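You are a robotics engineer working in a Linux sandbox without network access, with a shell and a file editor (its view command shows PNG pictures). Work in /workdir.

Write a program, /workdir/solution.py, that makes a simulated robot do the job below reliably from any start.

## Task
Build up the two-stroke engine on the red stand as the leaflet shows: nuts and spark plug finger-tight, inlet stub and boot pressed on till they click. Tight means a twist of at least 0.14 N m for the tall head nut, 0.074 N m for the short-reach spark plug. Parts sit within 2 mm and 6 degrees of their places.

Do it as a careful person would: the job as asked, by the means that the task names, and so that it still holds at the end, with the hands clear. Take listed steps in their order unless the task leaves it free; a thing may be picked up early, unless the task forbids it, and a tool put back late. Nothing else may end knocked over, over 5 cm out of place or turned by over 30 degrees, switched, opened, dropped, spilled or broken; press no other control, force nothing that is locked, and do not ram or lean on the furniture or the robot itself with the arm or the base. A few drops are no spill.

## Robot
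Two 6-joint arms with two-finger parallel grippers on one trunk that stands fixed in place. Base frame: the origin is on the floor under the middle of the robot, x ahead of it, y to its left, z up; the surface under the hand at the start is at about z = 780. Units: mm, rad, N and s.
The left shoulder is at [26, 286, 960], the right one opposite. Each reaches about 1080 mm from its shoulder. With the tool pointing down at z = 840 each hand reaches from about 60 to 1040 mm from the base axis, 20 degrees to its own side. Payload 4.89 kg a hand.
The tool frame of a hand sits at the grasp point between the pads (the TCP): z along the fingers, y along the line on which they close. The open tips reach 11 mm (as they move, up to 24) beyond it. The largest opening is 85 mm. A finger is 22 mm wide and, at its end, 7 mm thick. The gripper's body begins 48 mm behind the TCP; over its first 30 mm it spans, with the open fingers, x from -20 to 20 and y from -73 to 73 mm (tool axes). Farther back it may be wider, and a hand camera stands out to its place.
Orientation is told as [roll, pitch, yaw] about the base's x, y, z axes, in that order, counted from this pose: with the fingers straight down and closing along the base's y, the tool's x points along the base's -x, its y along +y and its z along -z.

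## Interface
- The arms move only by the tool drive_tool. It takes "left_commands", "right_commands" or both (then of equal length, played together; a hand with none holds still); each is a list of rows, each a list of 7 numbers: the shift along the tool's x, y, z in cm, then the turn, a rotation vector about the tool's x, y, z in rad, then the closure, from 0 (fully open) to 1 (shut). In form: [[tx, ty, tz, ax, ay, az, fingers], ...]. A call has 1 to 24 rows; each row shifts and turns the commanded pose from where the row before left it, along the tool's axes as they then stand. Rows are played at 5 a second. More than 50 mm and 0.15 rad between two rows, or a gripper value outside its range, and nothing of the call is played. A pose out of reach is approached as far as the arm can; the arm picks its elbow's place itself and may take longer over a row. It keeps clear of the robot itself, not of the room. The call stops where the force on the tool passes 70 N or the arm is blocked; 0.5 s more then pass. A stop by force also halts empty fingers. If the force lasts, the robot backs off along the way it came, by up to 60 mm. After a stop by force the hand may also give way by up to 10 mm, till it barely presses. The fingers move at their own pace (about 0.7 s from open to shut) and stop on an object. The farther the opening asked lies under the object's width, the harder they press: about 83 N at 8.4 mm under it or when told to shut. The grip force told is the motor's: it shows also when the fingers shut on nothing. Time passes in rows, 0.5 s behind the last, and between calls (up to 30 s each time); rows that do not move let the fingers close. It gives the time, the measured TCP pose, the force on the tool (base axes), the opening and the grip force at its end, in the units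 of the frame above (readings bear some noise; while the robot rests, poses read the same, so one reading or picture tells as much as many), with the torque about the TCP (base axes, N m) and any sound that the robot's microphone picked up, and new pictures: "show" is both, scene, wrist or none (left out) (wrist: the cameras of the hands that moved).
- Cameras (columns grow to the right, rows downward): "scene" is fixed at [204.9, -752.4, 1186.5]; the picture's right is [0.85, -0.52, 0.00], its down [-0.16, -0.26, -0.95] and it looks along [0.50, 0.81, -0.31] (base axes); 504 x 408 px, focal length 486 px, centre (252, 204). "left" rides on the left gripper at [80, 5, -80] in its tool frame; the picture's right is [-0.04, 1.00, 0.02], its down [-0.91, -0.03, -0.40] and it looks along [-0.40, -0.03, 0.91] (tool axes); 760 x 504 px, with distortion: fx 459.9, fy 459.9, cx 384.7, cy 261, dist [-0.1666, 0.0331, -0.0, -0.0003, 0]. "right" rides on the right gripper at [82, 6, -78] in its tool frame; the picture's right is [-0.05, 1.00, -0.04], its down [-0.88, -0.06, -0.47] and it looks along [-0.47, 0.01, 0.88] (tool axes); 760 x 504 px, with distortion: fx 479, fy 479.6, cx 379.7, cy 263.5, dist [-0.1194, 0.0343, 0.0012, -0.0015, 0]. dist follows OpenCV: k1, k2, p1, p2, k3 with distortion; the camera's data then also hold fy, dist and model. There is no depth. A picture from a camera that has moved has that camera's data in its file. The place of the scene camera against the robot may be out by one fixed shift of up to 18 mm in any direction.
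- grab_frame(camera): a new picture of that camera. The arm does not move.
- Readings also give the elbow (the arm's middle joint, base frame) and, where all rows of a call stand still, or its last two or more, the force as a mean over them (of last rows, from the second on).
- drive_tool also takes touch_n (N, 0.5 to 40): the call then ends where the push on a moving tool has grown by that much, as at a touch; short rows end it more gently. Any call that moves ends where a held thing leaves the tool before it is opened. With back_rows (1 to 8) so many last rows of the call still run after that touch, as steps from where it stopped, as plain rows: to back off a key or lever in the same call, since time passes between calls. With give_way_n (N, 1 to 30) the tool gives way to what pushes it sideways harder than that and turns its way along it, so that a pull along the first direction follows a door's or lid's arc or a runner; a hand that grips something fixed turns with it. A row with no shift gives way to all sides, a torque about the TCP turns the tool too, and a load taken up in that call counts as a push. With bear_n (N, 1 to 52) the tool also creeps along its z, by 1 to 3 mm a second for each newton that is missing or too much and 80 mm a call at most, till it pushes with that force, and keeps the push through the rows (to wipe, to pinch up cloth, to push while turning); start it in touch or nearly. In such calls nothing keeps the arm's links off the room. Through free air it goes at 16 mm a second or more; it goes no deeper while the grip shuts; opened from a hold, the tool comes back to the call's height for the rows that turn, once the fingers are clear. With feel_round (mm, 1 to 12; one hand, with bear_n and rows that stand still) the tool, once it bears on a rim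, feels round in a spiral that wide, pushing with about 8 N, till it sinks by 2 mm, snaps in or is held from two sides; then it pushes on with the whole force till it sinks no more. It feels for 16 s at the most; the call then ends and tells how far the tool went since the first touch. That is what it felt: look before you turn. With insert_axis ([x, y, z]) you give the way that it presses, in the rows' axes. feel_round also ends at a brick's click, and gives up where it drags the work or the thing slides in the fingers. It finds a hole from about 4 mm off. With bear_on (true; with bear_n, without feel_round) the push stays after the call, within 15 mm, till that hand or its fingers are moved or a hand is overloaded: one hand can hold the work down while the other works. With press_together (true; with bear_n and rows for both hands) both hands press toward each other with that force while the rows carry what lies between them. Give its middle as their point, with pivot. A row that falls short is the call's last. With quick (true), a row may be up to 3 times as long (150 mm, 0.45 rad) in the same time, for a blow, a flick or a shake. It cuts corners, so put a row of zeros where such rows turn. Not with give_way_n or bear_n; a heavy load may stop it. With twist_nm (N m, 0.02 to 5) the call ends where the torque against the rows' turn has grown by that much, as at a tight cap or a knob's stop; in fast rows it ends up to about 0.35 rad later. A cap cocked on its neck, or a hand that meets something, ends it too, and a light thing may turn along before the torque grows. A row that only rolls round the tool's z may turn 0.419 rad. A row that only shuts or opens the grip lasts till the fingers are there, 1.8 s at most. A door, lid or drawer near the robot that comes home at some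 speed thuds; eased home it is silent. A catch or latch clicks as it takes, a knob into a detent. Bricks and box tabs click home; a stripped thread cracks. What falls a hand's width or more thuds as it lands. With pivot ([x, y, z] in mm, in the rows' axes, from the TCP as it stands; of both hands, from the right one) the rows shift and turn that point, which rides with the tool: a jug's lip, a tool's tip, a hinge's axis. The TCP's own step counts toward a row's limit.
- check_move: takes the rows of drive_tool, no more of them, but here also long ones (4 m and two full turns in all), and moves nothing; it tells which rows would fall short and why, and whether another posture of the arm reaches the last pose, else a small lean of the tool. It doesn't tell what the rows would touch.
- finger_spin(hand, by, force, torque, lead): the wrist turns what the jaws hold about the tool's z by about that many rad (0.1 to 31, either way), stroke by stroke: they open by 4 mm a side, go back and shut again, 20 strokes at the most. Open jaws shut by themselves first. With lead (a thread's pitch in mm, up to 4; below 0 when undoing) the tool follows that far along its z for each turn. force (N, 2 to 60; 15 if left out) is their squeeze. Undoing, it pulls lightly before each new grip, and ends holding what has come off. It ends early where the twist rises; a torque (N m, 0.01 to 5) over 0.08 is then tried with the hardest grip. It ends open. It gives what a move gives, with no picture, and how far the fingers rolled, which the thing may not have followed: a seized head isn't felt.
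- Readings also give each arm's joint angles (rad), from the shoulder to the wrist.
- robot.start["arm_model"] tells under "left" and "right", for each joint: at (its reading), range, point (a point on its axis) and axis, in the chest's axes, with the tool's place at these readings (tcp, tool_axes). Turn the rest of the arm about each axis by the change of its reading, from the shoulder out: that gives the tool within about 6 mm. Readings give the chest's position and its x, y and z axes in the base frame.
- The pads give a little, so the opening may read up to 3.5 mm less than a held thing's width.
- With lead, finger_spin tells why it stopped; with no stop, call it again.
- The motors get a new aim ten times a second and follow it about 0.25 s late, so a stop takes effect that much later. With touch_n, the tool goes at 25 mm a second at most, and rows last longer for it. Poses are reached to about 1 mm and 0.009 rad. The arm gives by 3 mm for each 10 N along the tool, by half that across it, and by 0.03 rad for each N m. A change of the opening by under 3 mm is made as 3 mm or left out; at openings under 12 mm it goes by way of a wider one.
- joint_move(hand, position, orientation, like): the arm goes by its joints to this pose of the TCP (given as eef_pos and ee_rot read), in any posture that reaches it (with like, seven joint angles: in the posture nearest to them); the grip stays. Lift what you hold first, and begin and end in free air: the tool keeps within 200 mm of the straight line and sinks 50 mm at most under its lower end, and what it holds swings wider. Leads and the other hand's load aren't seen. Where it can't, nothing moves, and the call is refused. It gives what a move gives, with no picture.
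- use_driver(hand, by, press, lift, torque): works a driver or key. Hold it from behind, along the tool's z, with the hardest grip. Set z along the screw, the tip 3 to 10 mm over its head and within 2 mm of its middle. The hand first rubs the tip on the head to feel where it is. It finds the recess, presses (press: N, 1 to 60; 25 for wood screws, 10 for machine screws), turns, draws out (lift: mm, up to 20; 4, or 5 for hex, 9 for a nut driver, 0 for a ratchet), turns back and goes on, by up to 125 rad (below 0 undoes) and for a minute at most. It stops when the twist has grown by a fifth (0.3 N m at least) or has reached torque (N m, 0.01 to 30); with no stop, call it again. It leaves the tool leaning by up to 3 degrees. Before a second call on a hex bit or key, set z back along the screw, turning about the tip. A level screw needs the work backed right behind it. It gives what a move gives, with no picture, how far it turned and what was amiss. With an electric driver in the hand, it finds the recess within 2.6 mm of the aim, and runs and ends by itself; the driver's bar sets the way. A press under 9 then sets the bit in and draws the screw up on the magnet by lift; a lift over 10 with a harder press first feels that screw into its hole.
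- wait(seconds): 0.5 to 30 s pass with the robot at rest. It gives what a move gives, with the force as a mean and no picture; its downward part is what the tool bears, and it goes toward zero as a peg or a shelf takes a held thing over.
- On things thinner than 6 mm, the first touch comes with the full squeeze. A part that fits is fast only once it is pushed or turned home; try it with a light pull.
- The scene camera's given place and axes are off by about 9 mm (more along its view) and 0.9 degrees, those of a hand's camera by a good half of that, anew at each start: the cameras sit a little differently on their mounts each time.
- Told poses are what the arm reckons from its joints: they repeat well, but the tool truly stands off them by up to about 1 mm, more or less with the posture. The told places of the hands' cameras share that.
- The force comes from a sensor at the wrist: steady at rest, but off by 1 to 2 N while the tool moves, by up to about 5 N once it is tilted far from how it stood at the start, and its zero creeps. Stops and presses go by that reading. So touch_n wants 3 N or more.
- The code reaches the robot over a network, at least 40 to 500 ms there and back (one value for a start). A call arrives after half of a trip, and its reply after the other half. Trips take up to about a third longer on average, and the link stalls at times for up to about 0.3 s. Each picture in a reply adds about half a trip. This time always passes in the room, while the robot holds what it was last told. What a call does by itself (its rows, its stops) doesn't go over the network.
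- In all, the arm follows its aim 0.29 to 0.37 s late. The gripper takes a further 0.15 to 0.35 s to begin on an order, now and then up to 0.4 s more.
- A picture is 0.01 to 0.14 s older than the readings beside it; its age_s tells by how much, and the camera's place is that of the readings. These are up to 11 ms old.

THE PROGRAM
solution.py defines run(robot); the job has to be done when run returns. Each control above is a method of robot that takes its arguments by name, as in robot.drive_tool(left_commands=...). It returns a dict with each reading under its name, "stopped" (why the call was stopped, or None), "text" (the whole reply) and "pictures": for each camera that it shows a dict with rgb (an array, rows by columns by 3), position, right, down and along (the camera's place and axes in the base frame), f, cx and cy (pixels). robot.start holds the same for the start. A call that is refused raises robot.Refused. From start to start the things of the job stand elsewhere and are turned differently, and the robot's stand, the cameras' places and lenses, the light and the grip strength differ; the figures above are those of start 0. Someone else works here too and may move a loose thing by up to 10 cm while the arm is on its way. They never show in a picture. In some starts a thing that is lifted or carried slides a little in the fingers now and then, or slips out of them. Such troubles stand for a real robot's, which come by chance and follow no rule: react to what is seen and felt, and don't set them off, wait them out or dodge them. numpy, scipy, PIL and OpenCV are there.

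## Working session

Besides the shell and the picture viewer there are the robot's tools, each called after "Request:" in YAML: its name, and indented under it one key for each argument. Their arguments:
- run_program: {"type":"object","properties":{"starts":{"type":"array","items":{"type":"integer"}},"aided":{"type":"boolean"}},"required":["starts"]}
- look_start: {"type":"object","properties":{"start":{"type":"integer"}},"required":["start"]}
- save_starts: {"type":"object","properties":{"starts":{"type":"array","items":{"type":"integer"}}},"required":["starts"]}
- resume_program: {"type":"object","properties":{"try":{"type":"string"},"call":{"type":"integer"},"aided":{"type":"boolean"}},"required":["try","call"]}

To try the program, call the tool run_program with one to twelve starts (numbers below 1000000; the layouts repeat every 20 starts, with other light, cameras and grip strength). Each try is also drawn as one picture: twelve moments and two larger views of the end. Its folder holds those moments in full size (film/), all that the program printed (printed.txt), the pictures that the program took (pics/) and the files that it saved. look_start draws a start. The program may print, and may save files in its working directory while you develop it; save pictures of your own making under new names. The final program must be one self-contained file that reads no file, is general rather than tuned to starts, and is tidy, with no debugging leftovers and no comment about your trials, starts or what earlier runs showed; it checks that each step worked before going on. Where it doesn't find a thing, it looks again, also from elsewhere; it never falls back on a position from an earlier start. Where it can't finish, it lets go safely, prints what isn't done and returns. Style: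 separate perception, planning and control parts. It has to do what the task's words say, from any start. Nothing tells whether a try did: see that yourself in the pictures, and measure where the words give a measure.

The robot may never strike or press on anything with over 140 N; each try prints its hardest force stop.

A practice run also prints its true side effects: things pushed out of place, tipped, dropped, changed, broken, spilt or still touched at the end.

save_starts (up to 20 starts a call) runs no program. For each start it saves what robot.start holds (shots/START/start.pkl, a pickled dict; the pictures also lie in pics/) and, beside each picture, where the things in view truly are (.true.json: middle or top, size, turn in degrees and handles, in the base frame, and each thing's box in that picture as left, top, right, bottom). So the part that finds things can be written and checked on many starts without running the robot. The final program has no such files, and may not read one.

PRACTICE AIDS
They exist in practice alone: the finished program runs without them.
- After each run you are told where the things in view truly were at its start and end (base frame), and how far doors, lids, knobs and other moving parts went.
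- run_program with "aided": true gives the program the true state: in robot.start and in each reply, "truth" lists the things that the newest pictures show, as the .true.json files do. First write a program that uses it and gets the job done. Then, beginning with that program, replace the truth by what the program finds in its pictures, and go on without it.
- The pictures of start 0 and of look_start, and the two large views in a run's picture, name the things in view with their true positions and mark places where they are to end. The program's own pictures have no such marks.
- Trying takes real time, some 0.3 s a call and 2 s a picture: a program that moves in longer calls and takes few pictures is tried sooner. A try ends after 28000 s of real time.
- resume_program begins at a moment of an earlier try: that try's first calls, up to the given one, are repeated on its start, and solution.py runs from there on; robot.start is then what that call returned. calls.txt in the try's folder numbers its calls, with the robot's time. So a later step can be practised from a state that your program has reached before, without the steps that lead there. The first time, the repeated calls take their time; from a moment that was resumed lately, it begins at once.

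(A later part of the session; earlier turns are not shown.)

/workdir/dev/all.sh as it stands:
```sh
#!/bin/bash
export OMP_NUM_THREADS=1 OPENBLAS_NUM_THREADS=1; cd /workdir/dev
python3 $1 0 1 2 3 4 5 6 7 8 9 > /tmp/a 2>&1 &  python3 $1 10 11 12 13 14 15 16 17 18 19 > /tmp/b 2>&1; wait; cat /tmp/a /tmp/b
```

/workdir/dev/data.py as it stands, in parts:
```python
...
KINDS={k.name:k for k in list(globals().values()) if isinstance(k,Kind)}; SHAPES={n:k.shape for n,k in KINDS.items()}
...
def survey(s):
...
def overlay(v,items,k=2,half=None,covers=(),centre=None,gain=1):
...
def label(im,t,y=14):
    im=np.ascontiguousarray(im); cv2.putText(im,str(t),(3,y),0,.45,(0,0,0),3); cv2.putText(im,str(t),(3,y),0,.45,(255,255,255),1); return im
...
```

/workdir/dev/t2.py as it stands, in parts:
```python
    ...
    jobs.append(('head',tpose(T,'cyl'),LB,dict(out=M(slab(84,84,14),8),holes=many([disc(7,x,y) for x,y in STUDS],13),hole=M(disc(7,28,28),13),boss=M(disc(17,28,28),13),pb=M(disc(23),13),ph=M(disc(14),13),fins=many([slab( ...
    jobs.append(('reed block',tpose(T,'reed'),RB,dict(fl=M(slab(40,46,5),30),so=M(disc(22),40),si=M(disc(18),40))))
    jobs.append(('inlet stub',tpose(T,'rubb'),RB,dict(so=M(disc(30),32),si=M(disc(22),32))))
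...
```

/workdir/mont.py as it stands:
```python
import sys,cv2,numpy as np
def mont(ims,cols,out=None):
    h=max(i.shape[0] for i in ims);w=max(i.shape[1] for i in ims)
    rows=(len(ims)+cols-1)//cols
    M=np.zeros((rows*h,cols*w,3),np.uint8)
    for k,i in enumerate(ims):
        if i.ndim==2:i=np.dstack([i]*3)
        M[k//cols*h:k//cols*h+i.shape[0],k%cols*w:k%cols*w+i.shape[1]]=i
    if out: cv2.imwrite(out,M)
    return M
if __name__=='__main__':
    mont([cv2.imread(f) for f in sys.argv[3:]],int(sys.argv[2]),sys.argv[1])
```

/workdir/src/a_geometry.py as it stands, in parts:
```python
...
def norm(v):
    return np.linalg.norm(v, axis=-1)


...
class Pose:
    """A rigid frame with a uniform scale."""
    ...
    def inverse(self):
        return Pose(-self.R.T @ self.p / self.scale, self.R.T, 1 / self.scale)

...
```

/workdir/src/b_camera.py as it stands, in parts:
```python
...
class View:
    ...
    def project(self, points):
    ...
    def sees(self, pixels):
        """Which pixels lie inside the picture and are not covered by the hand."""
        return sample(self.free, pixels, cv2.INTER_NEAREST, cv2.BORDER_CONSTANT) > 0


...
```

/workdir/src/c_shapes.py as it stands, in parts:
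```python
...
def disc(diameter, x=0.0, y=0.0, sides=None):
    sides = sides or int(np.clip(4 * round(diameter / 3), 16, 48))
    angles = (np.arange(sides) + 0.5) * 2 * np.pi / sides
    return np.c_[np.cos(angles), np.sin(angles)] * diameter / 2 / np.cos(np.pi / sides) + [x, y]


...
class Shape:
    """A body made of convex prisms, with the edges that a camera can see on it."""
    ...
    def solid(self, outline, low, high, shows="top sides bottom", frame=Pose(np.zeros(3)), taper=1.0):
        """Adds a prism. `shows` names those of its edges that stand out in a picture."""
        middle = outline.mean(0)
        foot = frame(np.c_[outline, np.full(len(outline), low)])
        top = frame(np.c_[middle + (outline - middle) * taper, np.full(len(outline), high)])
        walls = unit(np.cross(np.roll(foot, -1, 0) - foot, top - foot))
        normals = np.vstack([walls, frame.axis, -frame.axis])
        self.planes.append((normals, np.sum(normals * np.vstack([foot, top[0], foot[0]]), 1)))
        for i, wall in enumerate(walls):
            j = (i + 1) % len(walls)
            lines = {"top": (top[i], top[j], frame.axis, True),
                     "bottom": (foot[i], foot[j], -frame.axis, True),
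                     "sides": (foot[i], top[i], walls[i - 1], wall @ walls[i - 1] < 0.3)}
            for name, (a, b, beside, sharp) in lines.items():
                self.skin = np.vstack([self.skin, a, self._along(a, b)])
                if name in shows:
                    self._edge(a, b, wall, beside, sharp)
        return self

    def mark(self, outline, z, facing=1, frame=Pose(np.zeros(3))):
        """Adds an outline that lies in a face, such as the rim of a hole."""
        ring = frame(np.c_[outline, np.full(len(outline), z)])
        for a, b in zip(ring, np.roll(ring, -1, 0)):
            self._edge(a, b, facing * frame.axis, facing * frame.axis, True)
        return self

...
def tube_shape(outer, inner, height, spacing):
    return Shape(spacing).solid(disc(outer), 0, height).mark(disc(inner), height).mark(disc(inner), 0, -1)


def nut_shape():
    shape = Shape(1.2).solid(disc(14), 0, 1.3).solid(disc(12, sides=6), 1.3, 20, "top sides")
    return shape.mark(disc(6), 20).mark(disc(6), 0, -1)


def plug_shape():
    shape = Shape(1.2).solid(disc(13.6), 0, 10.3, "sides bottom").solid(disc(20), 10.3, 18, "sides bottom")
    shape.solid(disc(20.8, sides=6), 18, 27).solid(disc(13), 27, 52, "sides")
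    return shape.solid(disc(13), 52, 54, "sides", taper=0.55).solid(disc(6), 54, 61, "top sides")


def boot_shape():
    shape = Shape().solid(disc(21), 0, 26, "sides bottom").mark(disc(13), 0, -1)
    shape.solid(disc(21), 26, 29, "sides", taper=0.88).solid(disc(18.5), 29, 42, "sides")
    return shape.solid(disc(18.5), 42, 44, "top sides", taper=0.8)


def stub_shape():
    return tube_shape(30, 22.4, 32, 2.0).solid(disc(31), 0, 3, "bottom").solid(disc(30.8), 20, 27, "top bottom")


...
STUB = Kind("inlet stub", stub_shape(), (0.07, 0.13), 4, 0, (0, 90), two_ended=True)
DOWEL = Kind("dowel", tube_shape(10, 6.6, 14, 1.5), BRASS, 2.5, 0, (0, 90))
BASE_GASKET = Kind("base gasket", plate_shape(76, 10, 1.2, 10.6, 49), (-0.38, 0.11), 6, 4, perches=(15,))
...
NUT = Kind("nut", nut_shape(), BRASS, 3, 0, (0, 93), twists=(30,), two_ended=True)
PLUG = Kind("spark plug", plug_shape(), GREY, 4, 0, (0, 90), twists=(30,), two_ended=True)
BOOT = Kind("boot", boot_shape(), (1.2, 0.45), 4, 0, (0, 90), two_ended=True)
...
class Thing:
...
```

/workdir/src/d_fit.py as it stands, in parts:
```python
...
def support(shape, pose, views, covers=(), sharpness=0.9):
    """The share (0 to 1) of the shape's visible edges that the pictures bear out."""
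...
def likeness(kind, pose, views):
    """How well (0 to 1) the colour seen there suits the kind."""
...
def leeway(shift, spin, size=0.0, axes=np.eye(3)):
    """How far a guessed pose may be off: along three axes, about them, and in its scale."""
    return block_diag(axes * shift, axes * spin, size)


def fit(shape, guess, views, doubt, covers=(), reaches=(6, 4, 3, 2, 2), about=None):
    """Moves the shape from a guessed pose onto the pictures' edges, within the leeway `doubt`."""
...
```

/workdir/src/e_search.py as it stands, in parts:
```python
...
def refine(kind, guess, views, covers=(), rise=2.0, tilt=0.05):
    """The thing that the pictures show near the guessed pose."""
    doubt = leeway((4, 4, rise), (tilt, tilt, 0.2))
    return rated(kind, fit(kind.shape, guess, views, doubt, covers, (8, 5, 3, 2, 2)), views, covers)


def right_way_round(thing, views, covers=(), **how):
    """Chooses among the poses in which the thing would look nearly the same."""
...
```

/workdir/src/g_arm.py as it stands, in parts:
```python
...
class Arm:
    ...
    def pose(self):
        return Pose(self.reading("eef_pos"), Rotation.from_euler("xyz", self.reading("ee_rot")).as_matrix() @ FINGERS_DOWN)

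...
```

View /workdir/v/a.png

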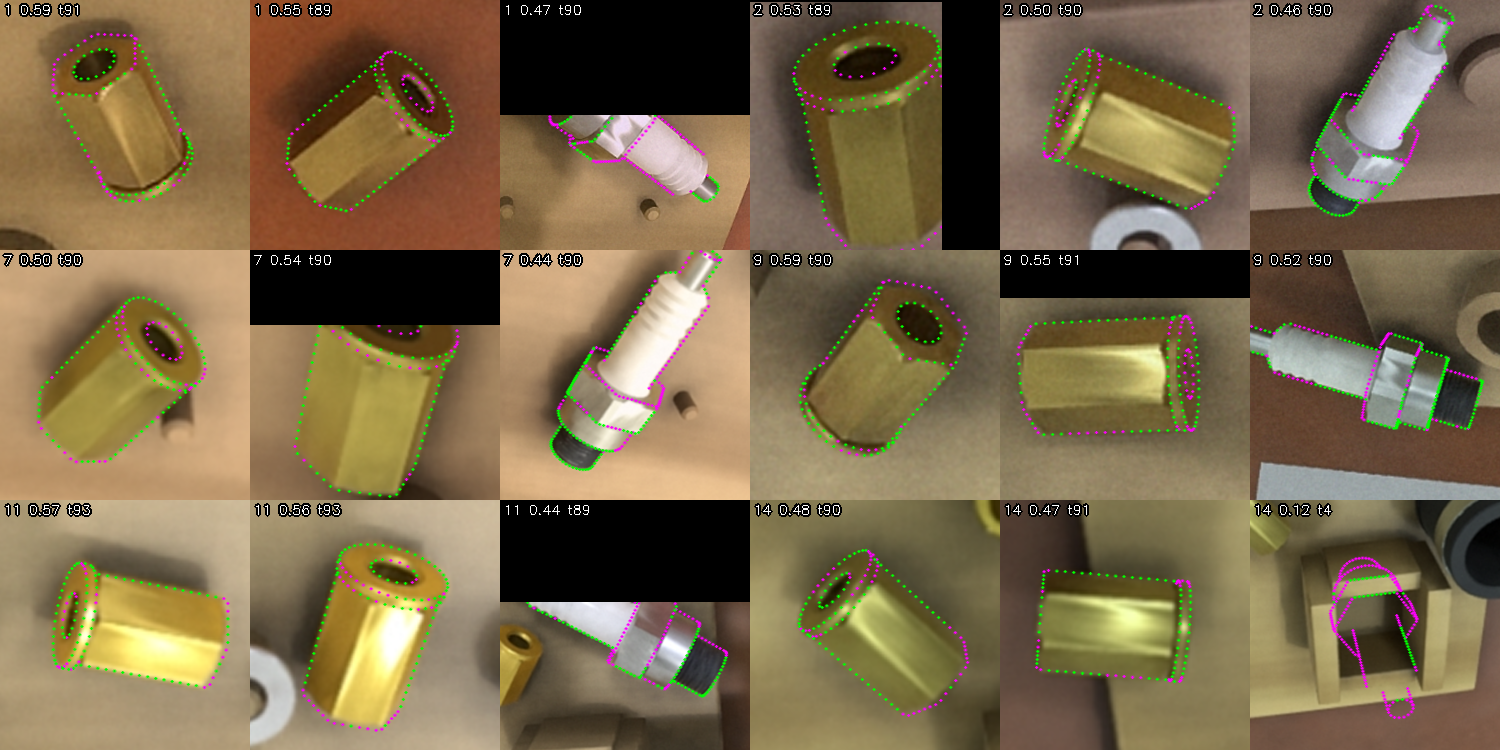

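```bash
cd /workdir && python3 - <<'E'
s=open('src/c_shapes.py').read()
s=s.replace('''walls[i - 1], wall @ walls[i - 1] < 0.3)}''','''walls[i - 1], wall @ walls[i - 1] < 0.6)}''')
open('src/c_shapes.py','w').write(s)
E
cd dev && cat > t8.py <<'E'
from data import *
kind=KINDS[sys.argv[1]];D=[]
for s in (0,1,2,4,7,8,9,11,13,17):
    V,T=survey(s); F=[Thing(KINDS[n],Pose(p,R,k),c) for n,p,R,k,c in pickle.load(open(f'cal/f{s}.pkl','rb'))]
    for f in [f for f in F if f.kind is kind and f.score>.44][:2]:
        B=sorted([v for v in V if v.side=='right' and v.sees(v.project(f.pose(kind.shape.skin))).all()],key=lambda v:norm(v.pose.p-f.middle))[:3]
        D.append([right_way_round(refine(f.kind,f.pose,B),B).pose,B])
def opt(build,x,steps=(.8,.4,.2,.2)):
    x=np.array(x,float)
    for st in steps:
        sh=build(*x); P=[(fit(sh,f,[v],leeway((.5,.5,.1),(.02,.02,.02),0,v.pose.R),reaches=(3,2,2)),v) for f,B in D for v in B[:2]]
        def sc(x):
            sh=build(*x); return np.mean([support(sh,f,[v]) for f,v in P])
        best=b0=sc(x)
        for it in range(2):
            for i in range(len(x)):
                for d in (st,-st):
                    y=x.copy(); y[i]+=d; v=sc(y)
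                    if v>best+.001: best,x=v,y; break
        print(kind.name,x,round(b0,3),round(best,3),flush=True)
def nut(D,h,af,H,b,b2):
    return Shape(1.2).solid(disc(D), 0, h).solid(disc(af, sides=6), h, H, "top sides").mark(disc(b), 20).mark(disc(b2), 0, -1)
def plug(a,b,c,d,e,f,g,h,i,j,k,l):
    shape = Shape(1.2).solid(disc(a), l, b, "sides bottom").solid(disc(c), b, d, "sides bottom")
    shape.solid(disc(e, sides=6), d, f).solid(disc(g), f, h, "sides")
    return shape.solid(disc(g), h, i, "sides", taper=0.55).solid(disc(j), i, k, "top sides")
def boot(a,b,c,d,e,f,g):
    shape = Shape().solid(disc(a), 0, b, "sides bottom").mark(disc(c), 0, -1)
    shape.solid(disc(a), b, b+3, "sides", taper=d/a).solid(disc(d), b+3, e, "sides")
    return shape.solid(disc(d), e, f, "top sides", taper=g/d)
if kind is NUT: opt(nut,[14,1.3,12,20,6,6])
if kind is PLUG: opt(plug,[13.6,10.3,20,18,20.8,27,12.4,52,54,6,61,0])
if kind is BOOT: opt(boot,[21,26,13,18.5,42,44,15])
if kind is DOWEL: opt(lambda a,b,c:tube_shape(a,b,c,1.5),[10,6.6,14])
if kind is STUB: opt(lambda a,b,c,d,e,f,g:tube_shape(a,b,c,2.).solid(disc(d), 0, 3, "bottom").solid(disc(e), f, g, "top bottom"),[30,22.4,32,31,30.8,20,27])
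E
export OMP_NUM_THREADS=1 OPENBLAS_NUM_THREADS=1; (for k in nut dowel boot; do python3 t8.py $k | tail -2; done > /tmp/a & for k in "spark plug" "inlet stub"; do python3 t8.py "$k" | tail -2; done > /tmp/b; wait); cat /tmp/a /tmp/b
```

```text
nut [13.6  1.3 12.  19.4  6.   6.8] 0.598 0.6
nut [13.6  1.3 12.  19.4  6.   7.2] 0.602 0.605
dowel [ 9.6  6.4 14. ] 0.688 0.693
dowel [ 9.6  6.4 14. ] 0.696 0.696
boot [20.6 25.8 13.  17.9 42.  44.  15. ] 0.721 0.727
boot [20.6 25.8 13.  17.9 42.  44.  15. ] 0.727 0.727
spark plug [13.6 10.3 19.2 18.  20.6 25.8 12.4 52.  54.   6.  61.   0.2] 0.606 0.61
spark plug [13.6 10.3 19.2 18.  20.6 25.8 12.4 52.  54.   6.  61.   0.2] 0.611 0.611
inlet stub [30.8 22.4 32.  31.  30.6 19.6 27.2] 0.747 0.757
inlet stub [30.8 22.4 32.  31.  30.6 19.6 27.2] 0.758 0.758
```

```bash
cd /workdir && python3 - <<'E'
s=open('src/c_shapes.py').read()
s=s.replace('''solid(disc(14), 0, 1.3).solid(disc(12, sides=6), 1.3, 20, "top sides")
    return shape.mark(disc(6), 20).mark(disc(6), 0, -1)''','''solid(disc(13.7), 0, 1.3).solid(disc(12, sides=6), 1.3, 19.6, "top sides")
    return shape.mark(disc(6), 20).mark(disc(7.1), 0, -1)''')
s=s.replace('solid(disc(20), 10.3, 18','solid(disc(19.2), 10.3, 18').replace('disc(20.8, sides=6), 18, 27).solid(disc(13), 27, 52','disc(20.6, sides=6), 18, 26).solid(disc(12.4), 26, 52').replace('solid(disc(13), 52, 54','solid(disc(12.4), 52, 54')
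s=s.replace('disc(21), 0, 26','disc(20.6), 0, 26').replace('disc(21), 26, 29, "sides", taper=0.88','disc(20.6), 26, 29, "sides", taper=0.87').replace('disc(18.5)','disc(18)').replace('"top sides", taper=0.8)','"top sides", taper=0.83)')
s=s.replace('tube_shape(30, 22.4, 32, 2.0).solid(disc(31), 0, 3, "bottom").solid(disc(30.8), 20, 27, "top bottom")','tube_shape(30.6, 22.4, 32, 2.0).solid(disc(30.7), 19.7, 27.1, "top bottom")').replace('tube_shape(10, 6.6, 14, 1.5)','tube_shape(9.7, 6.4, 14, 1.2)')
open('src/c_shapes.py','w').write(s)
E
dev/all.sh t7.py | cut -c1-120; for r in 009 011 013; do grep -E "^(touch|feel|  off|press|bear|low|seat|down2|grip)" runs/${r}_start0/printed.txt | sed -E 's/\[[-0-9., ]*\] F/F/; s/ T \[[^]]*\]//; s/stopped in row.*/STOP/' | cut -c1-110 | head -34; done
```

```text
0 RE 67 IN 75 DO 74 40? WA 84 83 83 82 27? NU 56 55 54 51 SP 56 BO 75 BA 82 HE 82 BA 80 HE 42 t 17 11
1 RE 75 IN 79 DO 55 52? 47? WA 84 81 81 63 13? NU 59 56 56 55 38? SP 57 BO 78 BA 89 HE 87 BA 87 HE 66 t 19 11
2 RE 73 IN 77 DO 73 65 WA 84 83 81 81 57? NU 57 56 56 47 18? SP 52 BO 74 BA 91 HE 90 BA 87 HE 69 t 23 6
3 RE 72 IN 80 DO 63 54 42? WA 88 87 87 86 37? NU 55 53 53 53 28? SP 50 BO 77 BA 91 HE 90 BA 85 HE 62 t 19 13
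4 RE 69 IN 73 DO 54 46 34? WA 83 82 81 80 18? NU 45 44 41 37 29? SP 49 BO 73 BA 75 HE 75 BA 71 HE 63 t 28 8
5 RE 75 IN 77 DO 67 60 48? WA 85 84 84 82? 25? NU 59 49 47? 42 29? SP BO 73 BA 67 HE 71 BA 72 HE 54 t 15 10
6 RE 76 IN 80 DO 64? 58 49? WA 90 89 87 86 9 NU 60 60? 58? 56 27? SP 58 BO 77 BA 93 HE 90 BA 85 HE 70 t 19 14
7 RE 73 IN 77 DO 56 54 40? WA 81 80 79 79 22? NU 53 52 51 46 32? SP 46 BO 75 BA 85 HE 80 BA 76 HE 55 t 17 10
8 RE 69 IN 73 DO 65 63 41? WA 86 85 85 84 13? NU 53 50 49 49 28? SP 49 BO 69 BA 89 HE 90 BA 89 HE 65 t 14 7
9 RE 79 IN 80 DO 64 47 43? WA 83 83 83 82? 54? NU 57 54 54 53 SP 12 BO 73 BA 81 HE 87 BA 82 HE 39 t 17 9
10 RE 51 IN 73 DO 63 61? 37? WA 78 76 76 74 39? NU 56 54 52 50 SP 51 BO 69 BA 87 HE 79 BA 84 HE 62 t 22 8
11 RE 65 IN 74 DO 56 49 WA 83 83 83 83 36? NU 58 56 55 53 SP 50 BO 72 BA 86 HE 85 BA 85 HE 66 t 18 10
12 RE 71 IN 72 DO 67 51 32? WA 86 86 85 85 15? NU 50 48 46 44 34? SP 49 BO 44 BA 86 HE 87 BA 81 HE 63 t 16 10
13 RE 65 IN 71 DO 55 52 36 WA 75 75 73 73 39 NU 52 51 47 46 24? SP 52 BO 73 BA 88 HE 79 BA 82 HE 64 t 24 16
14 RE 77 IN 73 DO 67 66 44? WA 90 89 87 85 27 NU 54 51 48 46 30? SP 24 BO 78 BA 80 HE 82 BA 85 HE 61 t 26 10
15 RE 74 IN 79 DO 64 61 45? WA 80 80 80 79 4? NU 55 53 52 52 31? SP 58 BO 33 BA 85 HE 88 BA 81 HE 64 t 15 9
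16 RE 76 IN 78 DO 74 62 45? WA 83 81 81 79 7? NU 57 55 50 48 29? SP 54 BO 20 BA 78 HE 80 BA 78 HE 60 t 23 14
17 RE 72 IN 78 DO 73 64 44? WA 83 83 83 82 24? NU 60 57 57 48 30? SP 62 BO 81 BA 87 HE 85 BA 81 HE 60 t 17 9
18 RE 74 IN 77 DO 67 44 32? WA 84 83 83 83 12? NU 53 52 52 50 29? SP 54 BO 33 BA 80 HE 73 BA 72 HE 55 t 12 7
19 RE 65 IN 71 DO 53 48 36? WA 83 83 82 81 7? NU 49 49 48 46 24? SP 51 BO 48 BA 92 HE 90 BA 82 HE 65 t 12 8
grip 15.1 [717.7, -296.6, 840.5] F [-0.4, -0.3, 0.6] w 20.3 16.8 None
touch 32.0 [646.6, -35.5, 884.2] F [0.2, 0.7, 0.9] w 20.3 16.3 STOP
  off seat [ 0.09 -0.1   0.07]
grip 51.0 [613.9, -338.5, 814.8] F [-0.2, 0.0, 1.2] w 25.5 4.4 None
touch 64.1 [645.8, -36.2, 895.2] F [-0.6, -0.2, 1.8] w 29.1 29.3 STOP
  off seat [0.53 0.18 0.7 ]
bear 15 67.5 [645.8, -36.1, 893.9] F [-0.9, 0.8, 14.9] w 29.1 79.3 None
  off seat [ 0.53  0.28 -0.6 ]
bear 30 69.8 [645.9, -36.0, 893.9] F [-4.2, -0.9, 31.0] w 29.1 79.3 None
  off seat [ 0.63  0.38 -0.6 ]
bear 50 72.2 [646.1, -35.9, 893.9] F [-7.7, -3.0, 49.3] w 29.1 78.8 None
  off seat [ 0.86  0.48 -0.6 ]
grip 93.4 [523.0, -207.1, 818.8] F [-0.5, 0.2, -0.1] w 9.1 25.1 None
touch 105.8 [606.8, 55.9, 984.5] F [-0.5, 0.4, 0.5] w 9.1 24.8 None
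  off seat [ 0.39  0.09 93.7 ]
  off seat [ 0.64  0.02 38.2 ]
grip 126.0 [731.3, -113.4, 820.1] F [-0.3, -0.2, 2.9] w 9.6 49.6 None
touch 137.3 [667.5, 11.8, 985.3] F [-0.4, 0.0, 0.3] w 9.6 50.0 None
  off seat [ 0.43  0.38 93.09]
  off seat [ 0.43  0.18 38.59]
grip 249.8 [661.6, 188.1, 866.7] F [0.9, 0.2, 1.1] w 23.1 71.9 
touch 266.3 [665.0, 36.3, 1020.8] F [0.1, -0.7, -1.6] w 23.1 71.1 
  off seat [-0.21 -0.69 85.81]
  off seat [ 0.6  -0.47 30.71]
feel 279.0 [668.4, 37.9, 933.0] F [1.9, 0.7, -0.1] w 23.1 70.0 STOP
  off seat [ 3.6   0.7  -2.13]
  off seat [ 3.6   0.7  -2.13]
grip 302.7 [492.1, 322.8, 818.6] F [0.1, -0.3, 0.3] w 72.0 18.4 
touch 317.2 [637.1, 33.2, 973.9] F [-0.3, -0.1, 0.7] w 71.5 18.0 STOP
  off seat [-0.35 -0.25 27.38]
feel 323.3 [640.4, 33.7, 946.1] F [-0.8, -0.4, 1.6] w 71.5 18.1 STOP
  off seat [ 2.98  0.38 -0.43]
  off seat [ 2.96  0.35 -0.43]
grip 345.1 [598.9, 358.4, 837.0] F [-0.6, -0.4, 0.7] w 22.1 81.4 
touch 360.9 [665.6, 38.6, 996.5] F [-0.2, -0.9, 1.4] w 21.6 80.9 STOP
  off seat [-0.16 -0.44 27.05]
feel 365.9 [668.2, 38.2, 968.3] F [-0.6, -0.1, 1.2] w 21.6 81.1 STOP
  off seat [ 2.47  0.24 -1.34]
  off seat [ 2.51  0.17 -1.47]
grip 391.6 [538.6, -139.9, 818.5] F [-0.6, -0.1, 0.7] w 13.5 16.3 
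touch 404.2 [613.2, 3.4, 980.8] F [-0.8, -0.3, 1.4] w 13.5 15.3 STOP
  off seat [-0.87  0.09  9.19]
feel 417.1 [613.1, 0.0, 975.5] F [-1.5, -0.2, 1.3] w 13.5 13.9 STOP
  off seat [-0.93 -3.24  3.89]
grip 442.3 [647.1, -169.7, 814.8] F [-0.1, 0.2, 1.2] w 13.3 47.4 
grip 705.8 [567.3, -337.6, 814.8] F [-1.4, -0.3, 1.1] w 11.2 43.3 
touch 722.3 [623.1, 33.3, 987.8] F [1.0, 0.7, 1.8] w 11.2 43.0 STOP
  off [-0.09  0.17 -2.69]
grip 776.4 [694.7, -201.4, 820.7] F [0.1, -0.3, 2.5] w 14.0 14.1 
touch 789.2 [619.4, 24.3, 1021.4] F [-0.7, 1.8, 2.4] w 18.5 42.8 STOP
  off [-0.71  0.59 -3.66]
touch 801.7 [638.6, 35.2, 1036.4] F [-0.6, -0.6, 1.4] w 0.0 66.0 STOP
bear 5 803.6 [638.6, 35.2, 1036.3] F [-0.6, -0.9, 6.8] w 0.0 73.1 
bear 15 805.5 [638.9, 35.4, 1036.2] F [-1.3, -1.7, 14.1] w 0.0 72.7 
bear 30 807.5 [638.6, 35.1, 1035.9] F [-1.8, -1.8, 31.0] w 0.0 72.2 
bear 50 809.4 [638.3, 35.2, 1034.9] F [-4.8, -4.1, 49.6] w 0.0 72.3 
```

```bash
cd /workdir/dev && cat > t8.py <<'E'
from data import *
ims=[]
for s in (5,14,12,15,16,18,19,9):
    V,T=survey(s); F=[Thing(KINDS[n],Pose(p,R,k),c) for n,p,R,k,c in pickle.load(open(f'cal/f{s}.pkl','rb'))]; E,Y=[Pose(*x) for x in pickle.load(open(f'cal/w{s}.pkl','rb'))]
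    v=V[5]; B=[v for v in V if v.side=='right' and v.tag=='board']
    ims.append(label(overlay(v,[(f.kind.shape,f.pose) for f in F if f.kind in (PLUG,BOOT)],1.0*norm(Y.p-v.pose.p)/v.focal[0],180,centre=Y.p),s))
    for f in F:
        if f.kind in (PLUG,BOOT): print(s,f.kind.name,Y.inverse()(f.middle),round(f.score,2),round(likeness(f.kind,f.pose,B),2))
mont(ims,4,'/workdir/v/a.png')
E
python3 t8.py
```

```text
5 boot [110.07 -40.83  18.72] 0.73 0.96
14 boot [ 92.42 119.55  18.67] 0.78 0.99
14 spark plug [-127.13 -195.91   10.4 ] 0.24 1.0
12 spark plug [103.67 -83.1   19.53] 0.49 1.0
12 boot [-128.59   72.7    13.39] 0.44 1.0
15 spark plug [109.14  -6.57  19.45] 0.58 0.99
15 boot [190.05  97.94  11.1 ] 0.33 0.44
16 spark plug [99.05 74.24 20.11] 0.54 1.0
16 boot [ 0.16 -5.78 19.61] 0.2 0.26
18 spark plug [-41.73  46.2   19.13] 0.54 1.0
18 boot [-120.56  -64.71   11.33] 0.33 0.94
19 spark plug [-103.47  -48.49   18.86] 0.51 1.0
19 boot [-47.15 -22.41  19.13] 0.48 0.71
9 boot [ 87.45 -19.08  18.97] 0.73 1.0
9 spark plug [-124.56   58.6     9.8 ] 0.12 0.52
```

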